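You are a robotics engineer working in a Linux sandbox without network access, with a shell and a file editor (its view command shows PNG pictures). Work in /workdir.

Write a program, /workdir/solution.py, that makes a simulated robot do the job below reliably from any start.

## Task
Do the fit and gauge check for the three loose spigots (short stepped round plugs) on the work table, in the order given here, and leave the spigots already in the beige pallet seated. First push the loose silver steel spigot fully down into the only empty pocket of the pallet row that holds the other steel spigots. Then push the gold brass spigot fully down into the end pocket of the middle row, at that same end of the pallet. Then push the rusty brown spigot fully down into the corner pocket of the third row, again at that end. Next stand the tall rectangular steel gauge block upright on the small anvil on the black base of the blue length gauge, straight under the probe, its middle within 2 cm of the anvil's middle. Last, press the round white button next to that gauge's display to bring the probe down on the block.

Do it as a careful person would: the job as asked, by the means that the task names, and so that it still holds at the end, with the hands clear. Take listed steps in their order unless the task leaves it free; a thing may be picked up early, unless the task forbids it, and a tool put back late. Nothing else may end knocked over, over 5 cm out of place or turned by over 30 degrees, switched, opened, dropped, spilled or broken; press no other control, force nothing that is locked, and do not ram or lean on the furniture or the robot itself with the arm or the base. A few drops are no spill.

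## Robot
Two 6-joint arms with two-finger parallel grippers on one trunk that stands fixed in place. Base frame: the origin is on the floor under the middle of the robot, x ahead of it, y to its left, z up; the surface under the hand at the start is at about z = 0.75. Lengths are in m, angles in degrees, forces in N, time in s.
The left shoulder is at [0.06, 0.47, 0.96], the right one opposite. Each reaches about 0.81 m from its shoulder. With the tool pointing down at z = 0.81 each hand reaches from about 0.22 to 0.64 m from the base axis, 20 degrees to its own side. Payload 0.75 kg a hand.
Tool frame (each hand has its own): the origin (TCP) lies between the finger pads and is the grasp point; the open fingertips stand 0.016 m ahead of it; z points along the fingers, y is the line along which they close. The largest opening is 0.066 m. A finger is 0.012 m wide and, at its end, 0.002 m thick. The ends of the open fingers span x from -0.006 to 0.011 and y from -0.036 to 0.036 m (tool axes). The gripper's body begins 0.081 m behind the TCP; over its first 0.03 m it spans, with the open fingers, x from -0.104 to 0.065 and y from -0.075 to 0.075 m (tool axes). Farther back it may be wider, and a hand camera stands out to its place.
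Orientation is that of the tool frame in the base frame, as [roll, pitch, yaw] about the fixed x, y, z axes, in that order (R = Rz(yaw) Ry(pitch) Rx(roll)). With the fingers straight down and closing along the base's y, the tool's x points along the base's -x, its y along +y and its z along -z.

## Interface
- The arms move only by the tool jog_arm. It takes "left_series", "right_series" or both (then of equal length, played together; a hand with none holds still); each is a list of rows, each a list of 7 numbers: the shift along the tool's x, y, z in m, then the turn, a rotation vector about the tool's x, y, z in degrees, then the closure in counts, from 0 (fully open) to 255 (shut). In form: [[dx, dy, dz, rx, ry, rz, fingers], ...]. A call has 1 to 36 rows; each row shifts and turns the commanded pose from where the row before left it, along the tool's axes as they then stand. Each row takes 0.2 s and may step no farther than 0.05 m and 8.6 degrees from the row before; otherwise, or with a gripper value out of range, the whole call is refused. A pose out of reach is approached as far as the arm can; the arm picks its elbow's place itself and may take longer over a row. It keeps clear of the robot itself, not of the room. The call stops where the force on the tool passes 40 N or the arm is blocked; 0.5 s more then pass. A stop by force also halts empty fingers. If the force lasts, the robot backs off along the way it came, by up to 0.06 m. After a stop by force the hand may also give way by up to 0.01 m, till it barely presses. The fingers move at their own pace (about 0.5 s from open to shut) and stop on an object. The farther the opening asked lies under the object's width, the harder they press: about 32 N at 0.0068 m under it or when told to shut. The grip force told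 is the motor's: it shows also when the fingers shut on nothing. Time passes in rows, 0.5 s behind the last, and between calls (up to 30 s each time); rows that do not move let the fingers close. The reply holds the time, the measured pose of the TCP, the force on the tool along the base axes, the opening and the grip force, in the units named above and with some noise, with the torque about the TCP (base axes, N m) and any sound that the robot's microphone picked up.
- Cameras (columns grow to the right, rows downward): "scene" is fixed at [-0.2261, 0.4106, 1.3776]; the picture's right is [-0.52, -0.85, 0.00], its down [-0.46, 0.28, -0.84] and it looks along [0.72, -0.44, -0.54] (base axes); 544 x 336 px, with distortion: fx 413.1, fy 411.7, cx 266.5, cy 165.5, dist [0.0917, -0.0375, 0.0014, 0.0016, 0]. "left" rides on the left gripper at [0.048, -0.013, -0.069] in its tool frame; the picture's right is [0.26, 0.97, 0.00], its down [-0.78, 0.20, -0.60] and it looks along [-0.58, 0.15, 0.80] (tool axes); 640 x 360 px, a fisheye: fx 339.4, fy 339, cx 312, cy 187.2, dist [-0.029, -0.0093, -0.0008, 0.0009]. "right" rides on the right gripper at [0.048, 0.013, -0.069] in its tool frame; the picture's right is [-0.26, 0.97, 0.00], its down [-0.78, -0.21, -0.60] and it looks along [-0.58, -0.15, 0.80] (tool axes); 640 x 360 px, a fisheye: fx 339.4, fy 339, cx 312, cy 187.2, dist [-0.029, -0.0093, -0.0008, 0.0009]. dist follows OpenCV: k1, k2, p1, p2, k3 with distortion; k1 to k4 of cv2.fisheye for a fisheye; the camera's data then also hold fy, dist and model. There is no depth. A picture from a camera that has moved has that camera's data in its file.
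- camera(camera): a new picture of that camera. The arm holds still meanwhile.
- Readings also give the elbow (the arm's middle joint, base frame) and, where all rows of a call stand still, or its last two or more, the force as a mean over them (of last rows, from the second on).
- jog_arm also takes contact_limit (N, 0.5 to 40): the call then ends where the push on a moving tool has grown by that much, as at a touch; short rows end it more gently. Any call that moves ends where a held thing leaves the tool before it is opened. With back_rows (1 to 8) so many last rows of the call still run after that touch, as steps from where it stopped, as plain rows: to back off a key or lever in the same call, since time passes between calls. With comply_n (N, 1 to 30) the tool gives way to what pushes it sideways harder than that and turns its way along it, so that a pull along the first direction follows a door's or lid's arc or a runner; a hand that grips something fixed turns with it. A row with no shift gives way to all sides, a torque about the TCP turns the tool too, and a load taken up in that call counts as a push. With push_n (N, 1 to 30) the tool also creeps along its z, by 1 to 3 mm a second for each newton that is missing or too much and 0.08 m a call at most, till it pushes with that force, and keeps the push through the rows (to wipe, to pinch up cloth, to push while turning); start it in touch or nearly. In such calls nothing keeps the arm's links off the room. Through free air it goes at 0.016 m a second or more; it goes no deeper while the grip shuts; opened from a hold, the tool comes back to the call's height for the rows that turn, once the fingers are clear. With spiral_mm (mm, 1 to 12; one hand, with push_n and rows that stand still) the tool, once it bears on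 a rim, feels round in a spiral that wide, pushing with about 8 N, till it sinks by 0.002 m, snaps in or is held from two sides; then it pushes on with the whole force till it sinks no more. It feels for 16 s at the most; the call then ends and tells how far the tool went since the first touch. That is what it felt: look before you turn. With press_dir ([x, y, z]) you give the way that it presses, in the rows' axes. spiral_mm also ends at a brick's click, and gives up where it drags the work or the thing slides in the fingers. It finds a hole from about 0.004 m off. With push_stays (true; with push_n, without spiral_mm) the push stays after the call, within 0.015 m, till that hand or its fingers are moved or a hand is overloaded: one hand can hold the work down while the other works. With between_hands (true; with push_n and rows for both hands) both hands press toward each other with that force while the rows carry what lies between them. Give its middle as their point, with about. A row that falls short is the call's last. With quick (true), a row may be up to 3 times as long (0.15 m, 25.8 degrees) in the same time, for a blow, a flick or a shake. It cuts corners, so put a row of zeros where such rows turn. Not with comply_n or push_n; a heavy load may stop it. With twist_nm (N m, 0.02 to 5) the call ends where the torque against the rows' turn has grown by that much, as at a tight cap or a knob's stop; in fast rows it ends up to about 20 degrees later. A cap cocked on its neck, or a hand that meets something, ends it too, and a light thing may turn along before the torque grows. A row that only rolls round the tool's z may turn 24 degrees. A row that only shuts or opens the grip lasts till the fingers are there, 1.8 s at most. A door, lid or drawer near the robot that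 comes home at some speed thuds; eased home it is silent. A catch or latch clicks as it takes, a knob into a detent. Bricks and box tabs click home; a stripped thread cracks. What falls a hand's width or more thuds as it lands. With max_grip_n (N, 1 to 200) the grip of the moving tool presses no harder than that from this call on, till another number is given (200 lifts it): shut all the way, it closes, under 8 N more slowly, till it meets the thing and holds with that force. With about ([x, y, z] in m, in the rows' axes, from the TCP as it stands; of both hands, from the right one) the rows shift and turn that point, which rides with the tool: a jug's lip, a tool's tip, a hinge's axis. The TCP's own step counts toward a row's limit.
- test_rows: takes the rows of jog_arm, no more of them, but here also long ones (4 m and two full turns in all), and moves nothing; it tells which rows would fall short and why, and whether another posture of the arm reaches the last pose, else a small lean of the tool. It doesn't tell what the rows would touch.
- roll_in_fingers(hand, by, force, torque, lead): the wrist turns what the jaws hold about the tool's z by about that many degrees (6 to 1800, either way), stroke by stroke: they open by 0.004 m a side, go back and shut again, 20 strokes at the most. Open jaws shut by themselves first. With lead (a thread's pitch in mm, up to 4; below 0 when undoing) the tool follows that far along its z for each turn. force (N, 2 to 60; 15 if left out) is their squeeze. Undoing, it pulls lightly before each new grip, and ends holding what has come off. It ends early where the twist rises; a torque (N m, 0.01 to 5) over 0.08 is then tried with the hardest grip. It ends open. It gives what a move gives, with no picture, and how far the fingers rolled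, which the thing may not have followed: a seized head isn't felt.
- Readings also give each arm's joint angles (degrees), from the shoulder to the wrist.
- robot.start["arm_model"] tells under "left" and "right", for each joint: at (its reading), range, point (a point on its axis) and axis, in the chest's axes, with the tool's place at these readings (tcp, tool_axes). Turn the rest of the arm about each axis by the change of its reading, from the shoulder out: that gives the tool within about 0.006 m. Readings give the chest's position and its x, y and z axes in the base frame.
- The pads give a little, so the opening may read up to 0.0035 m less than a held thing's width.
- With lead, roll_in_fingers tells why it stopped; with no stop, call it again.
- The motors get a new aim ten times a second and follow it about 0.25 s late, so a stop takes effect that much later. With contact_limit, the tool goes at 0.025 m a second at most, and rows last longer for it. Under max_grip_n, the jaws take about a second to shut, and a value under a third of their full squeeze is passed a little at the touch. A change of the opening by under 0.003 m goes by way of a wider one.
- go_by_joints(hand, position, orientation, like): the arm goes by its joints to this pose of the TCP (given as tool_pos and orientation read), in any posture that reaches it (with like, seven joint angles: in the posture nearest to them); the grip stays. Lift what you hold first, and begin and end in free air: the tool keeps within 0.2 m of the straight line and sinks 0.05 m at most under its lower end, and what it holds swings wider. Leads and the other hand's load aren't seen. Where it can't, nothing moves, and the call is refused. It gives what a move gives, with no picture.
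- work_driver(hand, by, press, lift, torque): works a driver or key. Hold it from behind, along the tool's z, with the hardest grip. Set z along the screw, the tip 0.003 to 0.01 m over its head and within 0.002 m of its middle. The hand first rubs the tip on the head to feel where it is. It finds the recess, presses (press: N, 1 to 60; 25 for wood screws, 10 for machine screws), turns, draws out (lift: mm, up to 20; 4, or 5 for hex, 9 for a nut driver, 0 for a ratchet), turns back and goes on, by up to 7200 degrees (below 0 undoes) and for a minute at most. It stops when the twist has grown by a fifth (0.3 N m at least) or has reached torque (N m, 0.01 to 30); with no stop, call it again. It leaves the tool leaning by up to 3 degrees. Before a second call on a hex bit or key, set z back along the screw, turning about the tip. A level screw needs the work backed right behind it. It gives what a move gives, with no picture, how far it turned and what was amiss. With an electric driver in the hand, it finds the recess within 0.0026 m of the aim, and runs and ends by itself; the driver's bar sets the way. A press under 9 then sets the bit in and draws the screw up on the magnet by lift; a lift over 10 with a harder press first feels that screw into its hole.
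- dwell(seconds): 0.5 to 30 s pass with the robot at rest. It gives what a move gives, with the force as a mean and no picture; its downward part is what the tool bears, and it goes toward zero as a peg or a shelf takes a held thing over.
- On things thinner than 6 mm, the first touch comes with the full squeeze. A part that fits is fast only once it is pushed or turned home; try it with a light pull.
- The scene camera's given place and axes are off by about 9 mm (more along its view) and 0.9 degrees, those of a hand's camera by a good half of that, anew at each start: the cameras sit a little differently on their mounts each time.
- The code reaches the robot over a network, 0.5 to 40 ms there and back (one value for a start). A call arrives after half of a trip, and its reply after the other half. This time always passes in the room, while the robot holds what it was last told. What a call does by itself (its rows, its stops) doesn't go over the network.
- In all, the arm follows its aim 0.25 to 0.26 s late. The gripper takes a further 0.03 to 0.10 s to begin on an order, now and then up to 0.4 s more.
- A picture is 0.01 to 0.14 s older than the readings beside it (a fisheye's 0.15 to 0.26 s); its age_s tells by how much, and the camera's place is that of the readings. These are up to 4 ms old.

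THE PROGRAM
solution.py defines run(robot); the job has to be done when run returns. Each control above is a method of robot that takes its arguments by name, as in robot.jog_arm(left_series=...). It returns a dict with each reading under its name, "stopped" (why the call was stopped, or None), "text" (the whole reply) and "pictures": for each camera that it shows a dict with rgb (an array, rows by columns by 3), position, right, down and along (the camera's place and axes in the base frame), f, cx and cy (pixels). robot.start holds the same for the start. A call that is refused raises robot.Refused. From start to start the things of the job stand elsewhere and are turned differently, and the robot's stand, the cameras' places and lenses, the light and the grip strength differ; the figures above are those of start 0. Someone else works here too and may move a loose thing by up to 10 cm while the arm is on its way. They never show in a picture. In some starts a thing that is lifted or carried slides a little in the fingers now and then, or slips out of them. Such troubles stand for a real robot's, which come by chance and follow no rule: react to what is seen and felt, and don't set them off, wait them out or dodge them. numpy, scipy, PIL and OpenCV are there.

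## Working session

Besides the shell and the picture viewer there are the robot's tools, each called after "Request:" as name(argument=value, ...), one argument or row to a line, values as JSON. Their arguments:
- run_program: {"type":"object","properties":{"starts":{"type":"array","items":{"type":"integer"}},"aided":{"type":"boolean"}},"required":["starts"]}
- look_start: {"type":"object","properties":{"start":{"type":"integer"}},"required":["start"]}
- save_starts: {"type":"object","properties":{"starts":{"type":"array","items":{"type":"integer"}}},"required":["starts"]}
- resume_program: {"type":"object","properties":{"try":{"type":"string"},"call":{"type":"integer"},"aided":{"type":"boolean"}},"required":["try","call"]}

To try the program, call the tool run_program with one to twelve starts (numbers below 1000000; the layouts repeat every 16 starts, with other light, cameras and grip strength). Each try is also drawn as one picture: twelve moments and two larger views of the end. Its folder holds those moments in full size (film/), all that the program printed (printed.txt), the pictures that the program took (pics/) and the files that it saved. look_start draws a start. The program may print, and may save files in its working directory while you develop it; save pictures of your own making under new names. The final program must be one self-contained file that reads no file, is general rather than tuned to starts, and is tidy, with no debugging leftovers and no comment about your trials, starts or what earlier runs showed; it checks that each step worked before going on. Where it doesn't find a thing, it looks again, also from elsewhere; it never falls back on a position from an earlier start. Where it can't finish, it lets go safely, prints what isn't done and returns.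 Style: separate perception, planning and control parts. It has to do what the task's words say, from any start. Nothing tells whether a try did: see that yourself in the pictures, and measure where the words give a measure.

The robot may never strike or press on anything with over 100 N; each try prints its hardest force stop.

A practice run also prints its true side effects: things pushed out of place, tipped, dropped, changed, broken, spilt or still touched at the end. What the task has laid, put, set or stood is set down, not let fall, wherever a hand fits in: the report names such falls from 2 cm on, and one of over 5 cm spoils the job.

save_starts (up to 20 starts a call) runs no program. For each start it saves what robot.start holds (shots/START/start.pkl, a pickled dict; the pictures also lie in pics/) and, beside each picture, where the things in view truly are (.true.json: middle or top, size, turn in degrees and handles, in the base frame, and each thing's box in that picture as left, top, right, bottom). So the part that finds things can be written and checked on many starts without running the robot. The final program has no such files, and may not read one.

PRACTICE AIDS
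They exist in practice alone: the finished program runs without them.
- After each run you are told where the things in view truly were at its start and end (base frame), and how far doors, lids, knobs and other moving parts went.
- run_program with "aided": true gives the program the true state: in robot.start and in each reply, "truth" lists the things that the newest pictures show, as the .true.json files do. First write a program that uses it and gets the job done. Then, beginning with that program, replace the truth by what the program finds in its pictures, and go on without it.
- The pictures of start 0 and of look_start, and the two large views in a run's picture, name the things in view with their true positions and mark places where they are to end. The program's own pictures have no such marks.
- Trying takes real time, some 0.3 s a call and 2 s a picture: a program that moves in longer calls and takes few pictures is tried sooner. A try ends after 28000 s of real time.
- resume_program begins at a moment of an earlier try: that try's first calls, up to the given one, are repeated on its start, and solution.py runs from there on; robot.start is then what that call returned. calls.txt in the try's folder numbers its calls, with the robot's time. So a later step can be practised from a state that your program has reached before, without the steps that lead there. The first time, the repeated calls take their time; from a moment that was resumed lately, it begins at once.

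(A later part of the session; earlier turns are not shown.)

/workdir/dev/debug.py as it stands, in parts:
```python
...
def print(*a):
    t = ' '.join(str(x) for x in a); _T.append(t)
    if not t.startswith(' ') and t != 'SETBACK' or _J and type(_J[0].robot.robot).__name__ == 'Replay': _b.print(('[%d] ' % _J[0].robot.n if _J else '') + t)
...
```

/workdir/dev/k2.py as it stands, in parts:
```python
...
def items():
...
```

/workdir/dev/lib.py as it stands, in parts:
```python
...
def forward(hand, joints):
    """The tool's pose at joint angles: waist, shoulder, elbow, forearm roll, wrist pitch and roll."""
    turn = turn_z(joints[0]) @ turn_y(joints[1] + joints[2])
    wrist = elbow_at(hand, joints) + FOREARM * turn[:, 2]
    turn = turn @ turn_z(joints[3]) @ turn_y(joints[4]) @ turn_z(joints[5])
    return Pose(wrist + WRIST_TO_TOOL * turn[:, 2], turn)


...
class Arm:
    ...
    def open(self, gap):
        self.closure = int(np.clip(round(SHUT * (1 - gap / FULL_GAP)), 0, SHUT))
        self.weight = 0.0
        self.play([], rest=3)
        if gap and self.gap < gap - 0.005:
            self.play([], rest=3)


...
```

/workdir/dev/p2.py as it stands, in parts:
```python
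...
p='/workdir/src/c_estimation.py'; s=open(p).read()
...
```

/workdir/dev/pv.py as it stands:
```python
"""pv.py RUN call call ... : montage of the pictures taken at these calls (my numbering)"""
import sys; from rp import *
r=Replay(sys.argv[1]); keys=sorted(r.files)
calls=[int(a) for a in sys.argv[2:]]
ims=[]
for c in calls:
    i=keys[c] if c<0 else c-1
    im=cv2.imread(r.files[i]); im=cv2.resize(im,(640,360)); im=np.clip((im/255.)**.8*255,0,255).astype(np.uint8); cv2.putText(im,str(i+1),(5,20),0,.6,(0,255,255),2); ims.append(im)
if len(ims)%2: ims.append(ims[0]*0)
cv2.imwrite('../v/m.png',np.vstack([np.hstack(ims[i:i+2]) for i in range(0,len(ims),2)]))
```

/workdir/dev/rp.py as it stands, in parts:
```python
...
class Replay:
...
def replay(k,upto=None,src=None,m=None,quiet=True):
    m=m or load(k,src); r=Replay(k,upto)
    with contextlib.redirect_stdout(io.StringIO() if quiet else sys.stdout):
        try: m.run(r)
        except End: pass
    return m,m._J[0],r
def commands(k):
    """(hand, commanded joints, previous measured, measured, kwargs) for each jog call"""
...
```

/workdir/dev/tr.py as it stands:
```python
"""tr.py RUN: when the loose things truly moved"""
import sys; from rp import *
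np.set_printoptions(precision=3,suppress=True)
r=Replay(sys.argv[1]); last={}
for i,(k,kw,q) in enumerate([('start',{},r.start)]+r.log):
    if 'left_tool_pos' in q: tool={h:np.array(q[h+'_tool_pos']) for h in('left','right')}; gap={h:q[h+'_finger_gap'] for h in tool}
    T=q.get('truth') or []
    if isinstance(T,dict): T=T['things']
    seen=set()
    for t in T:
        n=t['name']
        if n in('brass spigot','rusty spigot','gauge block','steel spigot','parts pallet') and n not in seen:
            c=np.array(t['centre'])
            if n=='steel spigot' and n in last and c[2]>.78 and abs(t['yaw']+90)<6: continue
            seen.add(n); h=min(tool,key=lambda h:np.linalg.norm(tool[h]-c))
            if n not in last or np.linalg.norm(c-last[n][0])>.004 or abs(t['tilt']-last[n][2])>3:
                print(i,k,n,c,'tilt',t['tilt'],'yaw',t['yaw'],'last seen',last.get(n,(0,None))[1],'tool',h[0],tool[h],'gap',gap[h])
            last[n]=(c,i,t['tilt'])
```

Request:
run_program(
  starts=[6,7,8,9,11,15],
  aided=true,
)

```text
start 6: the program ran to its end; ended at 375 s after 167 calls; force stops 0; side effects: none; picture: runs/011_start6/film.png
truly, at the start (base frame, m): steel spigot middle [0.477, -0.063, 0.765], turned -87.0 degrees; fifth front pallet pocket top [0.335, 0.071, 0.767], turned -90.0 degrees; brass spigot middle [0.387, -0.093, 0.765], turned 9.0 degrees; fifth middle pallet pocket top [0.403, 0.071, 0.767], turned -90.0 degrees; rusty spigot middle [0.318, -0.126, 0.765], turned -173.0 degrees; fifth back pallet pocket top [0.497, 0.071, 0.767], turned -90.0 degrees; gauge block middle [0.445, -0.249, 0.775], turned -116.0 degrees; gauge anvil top [0.7, -0.185, 0.785], turned -90.0 degrees; white measure button middle [0.606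, -0.22, 0.776], slid to -0.0 (shut 0.0, open 0.004); steel spigot middle [0.335, 0.143, 0.783], turned -90.0 degrees; steel spigot middle [0.335, 0.215, 0.783], turned -90.0 degrees; steel spigot middle [0.335, 0.287, 0.783], turned -90.0 degrees; parts pallet middle [0.435, 0.215, 0.765], turned -90.0 degrees; gauge probe middle [0.7, -0.185, 0.975], slid to 0.0 (shut 0.0, open 0.11); green wheel button middle [0.615, -0.345, 0.814], slid to -0.0 (shut 0.0, open 0.004); red stop button middle [0.615, -0.4, 0.814], slid to -0.0 (shut 0.0, open 0.004)
truly, at the end (base frame, m): steel spigot middle [0.336, 0.072, 0.783], turned -81.0 degrees; fifth front pallet pocket top [0.335, 0.071, 0.767], turned -90.0 degrees; brass spigot middle [0.404, 0.073, 0.783], turned 48.0 degrees; fifth middle pallet pocket top [0.403, 0.071, 0.767], turned -90.0 degrees; rusty spigot middle [0.5, 0.068, 0.783], turned -161.0 degrees; fifth back pallet pocket top [0.497, 0.071, 0.767], turned -90.0 degrees; gauge block middle [0.698, -0.186, 0.81], turned -85.0 degrees; gauge anvil top [0.7, -0.185, 0.785], turned -90.0 degrees; white measure button middle [0.606, -0.22, 0.776], slid to -0.0 (shut 0.0, open 0.004); steel spigot middle [0.335, 0.215, 0.783], turned -90.0 degrees; hatch switch middle [0.615, -0.525, 0.822], turned to 0.0 degrees (shut 0.0, open 90.0); blue cycle button middle [0.615, -0.455, 0.814], slid to -0.0 (shut 0.0, open 0.004)
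truly, parts that move: white measure button slides from 0 (shut) to 4 (open) mm: -0 at the start, -0 to 4 on the way, -0 at the end; gauge probe slides from 0 (shut) to 110 (open) mm: 0 at the start, 0 to 48.3 on the way, 0 at the end; green wheel button slides from 0 (shut) to 4 (open) mm: -0 at the start, -0 to -0 on the way, -0 at the end; red stop button slides from 0 (shut) to 4 (open) mm: -0 at the start, -0 to -0 on the way, -0 at the end; blue cycle button slides from 0 (shut) to 4 (open) mm: -0 at the start, -0 to -0 on the way, -0 at the end; second table drawer slides from 0 (shut) to 340 (open) mm: 0 at the start, 0 to 0 on the way, 0 at the end; first table drawer slides from 0 (shut) to 340 (open) mm: 0 at the start, 0 to 0 on the way, 0 at the end; third table drawer slides from 0 (shut) to 340 (open) mm: 0 at the start, 0 to 0 on the way, 0 at the end
[127] Setback: the gauge block has moved.
[166] The job is done.
[167] calls 167 cpu 33 wall 513

start 7: the program ran to its end; ended at 370 s after 166 calls; force stops 0; side effects: none; picture: runs/011_start7/film.png
truly, at the start (base frame, m): steel spigot middle [0.383, -0.138, 0.765], turned 65.0 degrees; fifth front pallet pocket top [0.285, -0.011, 0.767], turned -90.0 degrees; brass spigot middle [0.306, -0.112, 0.765], turned -91.0 degrees; fifth middle pallet pocket top [0.353, -0.011, 0.767], turned -90.0 degrees; rusty spigot middle [0.257, -0.185, 0.765], turned 60.0 degrees; fifth back pallet pocket top [0.447, -0.011, 0.767], turned -90.0 degrees; gauge block middle [0.296, -0.319, 0.775], turned -128.0 degrees; gauge anvil top [0.65, -0.285, 0.785], turned -90.0 degrees; white measure button middle [0.556, -0.32, 0.776], slid to -0.0 (shut 0.0, open 0.004); steel spigot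 middle [0.285, 0.061, 0.783], turned -90.0 degrees; steel spigot middle [0.285, 0.133, 0.783], turned -90.0 degrees; parts pallet middle [0.385, 0.133, 0.765], turned -90.0 degrees; steel spigot middle [0.285, 0.205, 0.783], turned -90.0 degrees; green wheel button middle [0.565, -0.445, 0.814], slid to -0.0 (shut 0.0, open 0.004); gauge probe middle [0.65, -0.285, 0.975], slid to 0.0 (shut 0.0, open 0.11); red stop button middle [0.565, -0.5, 0.814], slid to -0.0 (shut 0.0, open 0.004)
truly, at the end (base frame, m): steel spigot middle [0.286, -0.011, 0.783], turned 72.0 degrees; fifth front pallet pocket top [0.285, -0.011, 0.767], turned -90.0 degrees; brass spigot middle [0.355, -0.011, 0.783], turned -90.0 degrees; fifth middle pallet pocket top [0.353, -0.011, 0.767], turned -90.0 degrees; rusty spigot middle [0.449, -0.009, 0.783], turned -6.0 degrees; fifth back pallet pocket top [0.447, -0.011, 0.767], turned -90.0 degrees; gauge block middle [0.65, -0.286, 0.81], turned -13.0 degrees; gauge anvil top [0.65, -0.285, 0.785], turned -90.0 degrees; white measure button middle [0.556, -0.32, 0.776], slid to -0.0 (shut 0.0, open 0.004); steel spigot middle [0.285, 0.277, 0.783], turned -90.0 degrees; steel spigot middle [0.285, 0.205, 0.783], turned -90.0 degrees; green wheel button middle [0.565, -0.445, 0.814], slid to -0.0 (shut 0.0, open 0.004); red stop button middle [0.565, -0.5, 0.814], slid to -0.0 (shut 0.0, open 0.004); blue cycle button middle [0.565, -0.555, 0.814], slid to -0.0 (shut 0.0, open 0.004); hatch switch middle [0.565, -0.625, 0.822], turned to 0.0 degrees (shut 0.0, open 90.0)
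truly, parts that move: white measure button slides from 0 (shut) to 4 (open) mm: -0 at the start, -0 to 4 on the way, -0 at the end; green wheel button slides from 0 (shut) to 4 (open) mm: -0 at the start, -0 to -0 on the way, -0 at the end; gauge probe slides from 0 (shut) to 110 (open) mm: 0 at the start, 0 to 37.4 on the way, 0 at the end; red stop button slides from 0 (shut) to 4 (open) mm: -0 at the start, -0 to -0 on the way, -0 at the end; blue cycle button slides from 0 (shut) to 4 (open) mm: -0 at the start, -0 to -0 on the way, -0 at the end; hatch switch turns from 0 (shut) to 90 (open) degrees: 0 at the start, 0 to 0 on the way, 0 at the end; yellow reset button slides from 0 (shut) to 4 (open) mm: -0 at the start, -0 to -0 on the way, -0 at the end; second table drawer slides from 0 (shut) to 340 (open) mm: 0 at the start, 0 to 0 on the way, 0 at the end
[165] The job is done.
[166] calls 166 cpu 33 wall 488

start 8: the program ran to its end; ended at 389 s after 184 calls; force stops 0; side effects: gauge block tipped; gauge block was dropped, not set down; gauge block was let fall 6 cm into its place; picture: runs/011_start8/film.png
truly, at the start (base frame, m): steel spigot middle [0.418, -0.129, 0.765], turned -130.0 degrees; fifth front pallet pocket top [0.332, -0.01, 0.767], turned -90.0 degrees; brass spigot middle [0.333, -0.099, 0.765], turned -83.0 degrees; fifth middle pallet pocket top [0.4, -0.011, 0.767], turned -90.0 degrees; rusty spigot middle [0.328, -0.206, 0.765], turned 161.0 degrees; fifth back pallet pocket top [0.494, -0.012, 0.767], turned -90.0 degrees; gauge block middle [0.449, -0.206, 0.775], turned -37.0 degrees; gauge anvil top [0.7, -0.135, 0.785], turned -90.0 degrees; white measure button middle [0.606, -0.17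, 0.776], slid to -0.0 (shut 0.0, open 0.004); steel spigot middle [0.333, 0.061, 0.783], turned -90.0 degrees; steel spigot middle [0.334, 0.133, 0.783], turned -90.0 degrees; steel spigot middle [0.334, 0.205, 0.783], turned -90.0 degrees; parts pallet middle [0.433, 0.133, 0.765], turned -90.0 degrees; steel spigot middle [0.335, 0.276, 0.783], turned -90.0 degrees; green wheel button middle [0.615, -0.295, 0.814], slid to -0.0 (shut 0.0, open 0.004); red stop button middle [0.615, -0.35, 0.814], slid to -0.0 (shut 0.0, open 0.004)
truly, at the end (base frame, m): steel spigot middle [0.331, -0.009, 0.783], turned -133.0 degrees; fifth front pallet pocket top [0.332, -0.01, 0.767], turned -91.0 degrees; brass spigot middle [0.398, -0.012, 0.783], turned -91.0 degrees; fifth middle pallet pocket top [0.4, -0.011, 0.767], turned -91.0 degrees; rusty spigot middle [0.497, -0.009, 0.783], turned 117.0 degrees; fifth back pallet pocket top [0.494, -0.012, 0.767], turned -91.0 degrees; gauge block middle [0.529, -0.135, 0.767], turned 123.0 degrees; gauge anvil top [0.7, -0.135, 0.785], turned -90.0 degrees; white measure button middle [0.606, -0.17, 0.776], slid to -0.0 (shut 0.0, open 0.004); steel spigot middle [0.335, 0.276, 0.783], turned -90.0 degrees; steel spigot middle [0.334, 0.205, 0.783], turned -90.0 degrees
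truly, parts that move: white measure button slides from 0 (shut) to 4 (open) mm: -0 at the start, -0 to -0 on the way, -0 at the end; green wheel button slides from 0 (shut) to 4 (open) mm: -0 at the start, -0 to -0 on the way, -0 at the end; red stop button slides from 0 (shut) to 4 (open) mm: -0 at the start, -0 to -0 on the way, -0 at the end; blue cycle button slides from 0 (shut) to 4 (open) mm: -0 at the start, -0 to -0 on the way, -0 at the end; hatch switch turns from 0 (shut) to 90 (open) degrees: 0 at the start, 0 to 0 on the way, 0 at the end; second table drawer slides from 0 (shut) to 340 (open) mm: 0 at the start, 0 to 0 on the way, 0 at the end; gauge probe slides from 0 (shut) to 110 (open) mm: 0 at the start, 0 to 0 on the way, 0 at the end; third table drawer slides from 0 (shut) to 340 (open) mm: 0 at the start, 0 to 0 on the way, 0 at the end
[132] Setback: the right arm stopped (stopped in row 17 (right hand): the held thing left the tool; the commanded pose is now the measured one).
[142] Setback: no hand can bring the gauge block to its place.
[146] Setback: no hand can bring the gauge block to its place.
[150] Setback: no hand can bring the gauge block to its place.
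[154] Setback: no hand can bring the gauge block to its place.
[158] Setback: no hand can bring the gauge block to its place.
[162] Setback: no hand can bring the gauge block to its place.
[166] Setback: no hand can bring the gauge block to its place.
[170] Setback: no hand can bring the gauge block to its place.
[174] Setback: no hand can bring the gauge block to its place.
[178] Setback: no hand can bring the gauge block to its place.
[182] Setback: no hand can bring the gauge block to its place.
[183] Giving up: there were too many setbacks. Not done: stand the gauge block on the anvil, press the gauge's button.
[184] calls 184 cpu 98 wall 586

start 9: the program ran to its end; ended at 301 s after 142 calls; force stops 0; side effects: none; picture: runs/011_start9/film.png
truly, at the start (base frame, m): steel spigot middle [0.44, 0.299, 0.765], turned 3.0 degrees; fifth front pallet pocket top [0.335, 0.43, 0.767], turned -90.0 degrees; brass spigot middle [0.369, 0.271, 0.765], turned 146.0 degrees; fifth middle pallet pocket top [0.403, 0.43, 0.767], turned -90.0 degrees; rusty spigot middle [0.336, 0.131, 0.765], turned -90.0 degrees; fifth back pallet pocket top [0.497, 0.43, 0.767], turned -90.0 degrees; gauge block middle [0.517, 0.143, 0.775], turned -20.0 degrees; gauge anvil top [0.7, 0.265, 0.785], turned -90.0 degrees; white measure button middle [0.606, 0.23, 0.776], slid to -0.0 (shut 0.0, open 0.004); steel spigot middle [0.335, 0.502, 0.783], turned -90.0 degrees; steel spigot middle [0.335, 0.574, 0.783], turned -90.0 degrees; blue cycle button middle [0.615, -0.005, 0.814], slid to -0.0 (shut 0.0, open 0.004); red stop button middle [0.615, 0.05, 0.814], slid to -0.0 (shut 0.0, open 0.004); hatch switch middle [0.615, -0.075, 0.822], turned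 to 0.0 degrees (shut 0.0, open 90.0); gauge probe middle [0.7, 0.265, 0.975], slid to 0.0 (shut 0.0, open 0.11); green wheel button middle [0.615, 0.105, 0.814], slid to -0.0 (shut 0.0, open 0.004)
truly, at the end (base frame, m): steel spigot middle [0.338, 0.43, 0.783], turned 7.0 degrees; fifth front pallet pocket top [0.335, 0.43, 0.767], turned -90.0 degrees; brass spigot middle [0.404, 0.429, 0.783], turned 149.0 degrees; fifth middle pallet pocket top [0.403, 0.43, 0.767], turned -90.0 degrees; rusty spigot middle [0.5, 0.429, 0.783], turned -86.0 degrees; fifth back pallet pocket top [0.497, 0.43, 0.767], turned -90.0 degrees; gauge block middle [0.7, 0.262, 0.81], turned 2.0 degrees; gauge anvil top [0.7, 0.265, 0.785], turned -90.0 degrees; white measure button middle [0.606, 0.23, 0.776], slid to -0.0 (shut 0.0, open 0.004); vice jaw middle [0.29, -0.44, 0.82], slid to 0.0 (shut 0.0, open 0.08); vice screw bar middle [0.215, -0.44, 0.796], turned to 0.0 degrees (shut 0.0, open 200.0); steel spigot middle [0.335, 0.502, 0.783], turned -90.0 degrees; steel spigot middle [0.335, 0.574, 0.783], turned -90.0 degrees; steel spigot middle [0.335, 0.646, 0.783], turned -90.0 degrees; parts pallet middle [0.435, 0.574, 0.765], turned -90.0 degrees; steel spigot middle [0.335, 0.718, 0.783], turned -90.0 degrees
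truly, parts that move: white measure button slides from 0 (shut) to 4 (open) mm: -0 at the start, -0 to 4 on the way, -0 at the end; blue cycle button slides from 0 (shut) to 4 (open) mm: -0 at the start, -0 to -0 on the way, -0 at the end; red stop button slides from 0 (shut) to 4 (open) mm: -0 at the start, -0 to -0 on the way, -0 at the end; hatch switch turns from 0 (shut) to 90 (open) degrees: 0 at the start, 0 to 0 on the way, 0 at the end; gauge probe slides from 0 (shut) to 110 (open) mm: 0 at the start, 0 to 0 on the way, 0 at the end; green wheel button slides from 0 (shut) to 4 (open) mm: -0 at the start, -0 to -0 on the way, -0 at the end; chuck switch turns from 0 (shut) to 90 (open) degrees: 0 at the start, 0 to 0 on the way, 0 at the end; press ram slides from 0 (shut) to 73 (open) mm: -0 at the start, -0 to -0 on the way, -0 at the end
[141] The job is done.
[142] calls 142 cpu 31 wall 407

start 11: the program ran to its end; ended at 376 s after 167 calls; force stops 0; side effects: none; picture: runs/011_start11/film.png
truly, at the start (base frame, m): steel spigot middle [0.464, 0.14, 0.765], turned -110.0 degrees; fifth front pallet pocket top [0.335, 0.323, 0.767], turned -90.0 degrees; brass spigot middle [0.302, 0.172, 0.765], turned 11.0 degrees; fifth middle pallet pocket top [0.403, 0.323, 0.767], turned -90.0 degrees; rusty spigot middle [0.312, 0.046, 0.765], turned 8.0 degrees; fifth back pallet pocket top [0.497, 0.323, 0.767], turned -90.0 degrees; gauge block middle [0.4, 0.178, 0.775], turned -153.0 degrees; gauge anvil top [0.7, 0.165, 0.785], turned -90.0 degrees; white measure button middle [0.606, 0.13, 0.776], slid to -0.0 (shut 0.0, open 0.004); steel spigot middle [0.335, 0.395, 0.783], turned -90.0 degrees; steel spigot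 middle [0.335, 0.467, 0.783], turned -90.0 degrees; green wheel button middle [0.615, 0.005, 0.814], slid to -0.0 (shut 0.0, open 0.004); red stop button middle [0.615, -0.05, 0.814], slid to -0.0 (shut 0.0, open 0.004); third table drawer middle [0.42, 0.026, 0.63], slid to 0.0 (shut 0.0, open 0.34); parts pallet middle [0.435, 0.467, 0.765], turned -90.0 degrees; steel spigot middle [0.335, 0.539, 0.783], turned -90.0 degrees
truly, at the end (base frame, m): steel spigot middle [0.338, 0.321, 0.783], turned -106.0 degrees; fifth front pallet pocket top [0.335, 0.323, 0.767], turned -90.0 degrees; brass spigot middle [0.405, 0.323, 0.783], turned 46.0 degrees; fifth middle pallet pocket top [0.403, 0.323, 0.767], turned -90.0 degrees; rusty spigot middle [0.5, 0.322, 0.783], turned 8.0 degrees; fifth back pallet pocket top [0.497, 0.323, 0.767], turned -90.0 degrees; gauge block middle [0.698, 0.161, 0.81], turned 174.0 degrees; gauge anvil top [0.7, 0.165, 0.785], turned -90.0 degrees; white measure button middle [0.606, 0.13, 0.776], slid to -0.0 (shut 0.0, open 0.004); vice jaw middle [0.289, -0.54, 0.82], slid to 0.0 (shut 0.0, open 0.08); vice screw bar middle [0.215, -0.54, 0.796], turned to 0.0 degrees (shut 0.0, open 200.0); steel spigot middle [0.335, 0.467, 0.783], turned -90.0 degrees; steel spigot middle [0.335, 0.539, 0.783], turned -90.0 degrees; steel spigot middle [0.335, 0.395, 0.783], turned -90.0 degrees; steel spigot middle [0.335, 0.611, 0.783], turned -90.0 degrees; parts pallet middle [0.435, 0.467, 0.765], turned -90.0 degrees
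truly, parts that move: white measure button slides from 0 (shut) to 4 (open) mm: -0 at the start, -0 to 4 on the way, -0 at the end; green wheel button slides from 0 (shut) to 4 (open) mm: -0 at the start, -0 to -0 on the way, -0 at the end; red stop button slides from 0 (shut) to 4 (open) mm: -0 at the start, -0 to -0 on the way, -0 at the end; third table drawer slides from 0 (shut) to 340 (open) mm: 0 at the start, 0 to 0 on the way, 0 at the end; blue cycle button slides from 0 (shut) to 4 (open) mm: -0 at the start, -0 to -0 on the way, -0 at the end; hatch switch turns from 0 (shut) to 90 (open) degrees: 0 at the start, 0 to 0 on the way, 0 at the end; chuck switch turns from 0 (shut) to 90 (open) degrees: 0 at the start, 0 to 0 on the way, 0 at the end; vice jaw slides from 0 (shut) to 80 (open) mm: 0 at the start, 0 to 0 on the way, 0 at the end
[62] Setback: the brass spigot isn't where it was.
[166] The job is done.
[167] calls 167 cpu 36 wall 509

start 15: the program ran to its end; ended at 493 s after 213 calls; force stops 0; side effects: none; picture: runs/011_start15/film.png
truly, at the start (base frame, m): steel spigot middle [0.442, -0.06, 0.765], turned -166.0 degrees; fifth front pallet pocket top [0.335, 0.1, 0.767], turned -90.0 degrees; brass spigot middle [0.391, 0.011, 0.765], turned 3.0 degrees; fifth middle pallet pocket top [0.403, 0.1, 0.767], turned -90.0 degrees; rusty spigot middle [0.402, -0.153, 0.765], turned -176.0 degrees; fifth back pallet pocket top [0.497, 0.1, 0.767], turned -90.0 degrees; gauge block middle [0.466, -0.169, 0.775], turned -13.0 degrees; gauge anvil top [0.7, -0.185, 0.785], turned -90.0 degrees; white measure button middle [0.606, -0.22, 0.776], slid to -0.0 (shut 0.0, open 0.004); steel spigot middle [0.335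, 0.172, 0.783], turned -90.0 degrees; steel spigot middle [0.335, 0.244, 0.783], turned -90.0 degrees; parts pallet middle [0.435, 0.244, 0.765], turned -90.0 degrees; steel spigot middle [0.335, 0.316, 0.783], turned -90.0 degrees; gauge probe middle [0.7, -0.185, 0.975], slid to 0.0 (shut 0.0, open 0.11); steel spigot middle [0.335, 0.388, 0.783], turned -90.0 degrees
truly, at the end (base frame, m): steel spigot middle [0.334, 0.103, 0.783], turned -160.0 degrees; fifth front pallet pocket top [0.335, 0.1, 0.767], turned -90.0 degrees; brass spigot middle [0.406, 0.097, 0.783], turned 19.0 degrees; fifth middle pallet pocket top [0.403, 0.1, 0.767], turned -90.0 degrees; rusty spigot middle [0.5, 0.097, 0.783], turned -164.0 degrees; fifth back pallet pocket top [0.497, 0.1, 0.767], turned -90.0 degrees; gauge block middle [0.697, -0.186, 0.81], turned 4.0 degrees; gauge anvil top [0.7, -0.185, 0.785], turned -90.0 degrees; white measure button middle [0.606, -0.22, 0.776], slid to -0.0 (shut 0.0, open 0.004); steel spigot middle [0.335, 0.388, 0.783], turned -90.0 degrees; steel spigot middle [0.335, 0.316, 0.783], turned -90.0 degrees; steel spigot middle [0.335, 0.244, 0.783], turned -90.0 degrees; steel spigot middle [0.335, 0.172, 0.783], turned -90.0 degrees; parts pallet middle [0.435, 0.244, 0.765], turned -90.0 degrees; hatch switch middle [0.615, -0.525, 0.822], turned to 0.0 degrees (shut 0.0, open 90.0); blue cycle button middle [0.615, -0.455, 0.814], slid to -0.0 (shut 0.0, open 0.004)
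truly, parts that move: white measure button slides from 0 (shut) to 4 (open) mm: -0 at the start, -0 to 4 on the way, -0 at the end; gauge probe slides from 0 (shut) to 110 (open) mm: 0 at the start, 0 to 47.9 on the way, 0 at the end; hatch switch turns from 0 (shut) to 90 (open) degrees: 0 at the start, 0 to 0 on the way, 0 at the end; second table drawer slides from 0 (shut) to 340 (open) mm: 0 at the start, 0 to 0 on the way, 0 at the end; green wheel button slides from 0 (shut) to 4 (open) mm: -0 at the start, -0 to -0 on the way, -0 at the end; first table drawer slides from 0 (shut) to 340 (open) mm: 0 at the start, 0 to 0 on the way, 0 at the end; third table drawer slides from 0 (shut) to 340 (open) mm: 0 at the start, 0 to 0 on the way, 0 at the end; red stop button slides from 0 (shut) to 4 (open) mm: -0 at the start, -0 to -0 on the way, -0 at the end
[168] Setback: the gauge block isn't where it was.
[212] The job is done.
[213] calls 213 cpu 45 wall 667
```

```bash
cd /workdir/dev && grep -n "gauge block" -A32 ../runs/011_start8/trace.txt | cut -c1-170 | sed -n 1,48p | grep -v "drive r n=1 "; python tr.py 011_start8 | tail -5; python - <<'E'
from rp import *
r=Replay('011_start8'); print([i+1 for i in r.files if 125<i<146])
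E
```

```text
156:  choose_grasp ('gauge block', 'right', np.float64(5.23), True)
157-    [122] drive r n=16 head [ 1  1 -1 -1 -1 -1] err [-0.04 -0.56  0.59 -0.46 -0.39  0.29] mm [ 0.6 -0.8  2.4] F [-7.7, -12.0, 3.8]
158-  [123 right]
159-  note_parts {'gauge': (0.73, 0.455, -0.204)}
160-  inspect [ 1.6 -0.3  0.1]
161-    [124] drive r n=7 head [-1  1  1  0  0  0] err [ 0.05 -0.01 -0.18 -0.03  0.1  -0.04] mm [0.5 0.9 0.9] F [0.0, 2.2, 5.5]
162-  [125 right]
163-  inspect [ 1.8 -0.7  0.3]
164-    [126] drive r n=4 head [ 0  1 -1  0  0  0] err [-0.01  0.06 -0.47  0.29 -0.09 -0.26] mm [1.  2.2 0.4] F [-7.6, -10.4, 6.7]
166-  [128 right]
167-  inspect [ 1.5 -0.7  0.7]
168-    [130] drive r n=4 head [ 0 -1  1  0  0  0] err [ 0.01  0.03 -0.08 -0.38  0.15  0.08] mm [1.  0.1 1. ] F [9.9, 12.7, -13.5]
169-  [131 right]
170-  fit_held ('0.87 0.64', array([-0.4,  0.5, -0.3,  0.3,  0.6, -0.2]))
171-  note_parts {}
172-Setback: the right arm stopped (stopped in row 17 (right hand): the held thing left the tool; the commanded pose is now the measured one).
173-SETBACK
174-  [133 right]
175-    [135] drive r n=7 head [ 0 -1  1  0  0  0] err [ 0.03  1.91 -0.1  -0.22  0.02  0.4 ] mm [ -1.   -1.2 -18.6] F [14.9, 15.6, -6.3]
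176-    [138] drive r n=17 head [-1 -1 -1  1  1  1] err [ 0.26  0.28 -0.47 -0.17  0.06  0.61] mm [ 0.2  2.5 -0.3] F [0.2, -0.1, -9.4]
177-  [139 right]
178-  note_parts {}
179-  locate_fallen ('0.76 1.00', array([ 0.5122, -0.1459,  0.7685]), 89, array([0.8346, 0.5507, 0.0096]))
180-    [141] drive r n=14 head [ 1 -1  1 -1  1  1] err [ 0.26  0.21 -0.18  0.25  0.   -0.1 ] mm [-1.3  2.4 -0.5] F [12.0, 11.0, -1.2]
181-  [142 right]
182:Setback: no hand can bring the gauge block to its place.
183-SETBACK
184-  [143 right]
186-  [146 right]
187:Setback: no hand can bring the gauge block to its place.
188-SETBACK
189-  [147 right]
191-  [150 right]
192:Setback: no hand can bring the gauge block to its place.
193-SETBACK
194-  [151 right]
196-  [154 right]
197:Setback: no hand can bring the gauge block to its place.
198-SETBACK
199-  [155 right]
201-  [158 right]
202:Setback: no hand can bring the gauge block to its place.
203-SETBACK
106 jog_arm rusty spigot [ 0.493 -0.012  0.801] tilt 1 yaw 116.0 last seen 105 tool r [ 0.497 -0.021  0.815] gap 0.0293
108 jog_arm rusty spigot [ 0.493 -0.012  0.797] tilt 1 yaw 116.0 last seen 107 tool r [ 0.497 -0.021  0.811] gap 0.0293
109 jog_arm rusty spigot [ 0.495 -0.01   0.784] tilt 2 yaw 116.0 last seen 108 tool r [ 0.499 -0.02   0.797] gap 0.0293
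130 jog_arm gauge block [ 0.448 -0.206  0.804] tilt 3 yaw -38.0 last seen 129 tool r [ 0.444 -0.215  0.814] gap 0.0298
132 jog_arm gauge block [ 0.529 -0.135  0.767] tilt 90 yaw 123.0 last seen 131 tool r [ 0.548 -0.11   0.835] gap 0.0
[128, 131, 133, 139, 142, 143, 146]
```

```bash
cd /workdir/dev && python pv.py 011_start8 133 139 && cat > l1.py <<'E'
from rp import *
import numpy as np, pickle
np.set_printoptions(precision=3,suppress=True,linewidth=200)
m,j,r=replay('011_start8',140)
w=j.world
pickle.dump(dict(state=w.state,parts={n:(p.p,p.R) for n,p in w.parts.items()},filled=w.filled),open('/tmp/w8.pkl','wb'))
for c in commands('011_start8'):
    if c['i']==132: print(len(c['path']),[np.round(m.forward('right',q)(m.PAD),3).tolist() for q in c['path'][:20:2]], c['r']['text'][:400])
E
python l1.py
```

```text
33 [[0.46, -0.217, 0.835], [0.462, -0.216, 0.846], [0.461, -0.216, 0.854], [0.471, -0.208, 0.836], [0.493, -0.186, 0.837], [0.514, -0.163, 0.839], [0.536, -0.141, 0.84], [0.556, -0.119, 0.841], [0.567, -0.107, 0.841], [0.581, -0.112, 0.853]] clock: 279.8
left_tool_pos: [0.2592, 0.4724, 1.09]
left_orientation: [179.6, 1.6, 176.7]
left_ft_force: [-0.5, -0.8, -0.1]
left_torque: [0.01, 0.0, 0.0]
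left_finger_gap: 0.066
left_gripper_force: 0.1
left_joint angles: [-0.4, -31.0, 0.0, 113.0, -0.3, 96.5, -3.8]
left_elbow: [-0.0431, 0.4688, 1.2478]
right_tool_pos: [0.5482, -0.1101, 0.8351]
right_orientation: [177.7, -48.2, -11.6]
right_ft_force: 
```

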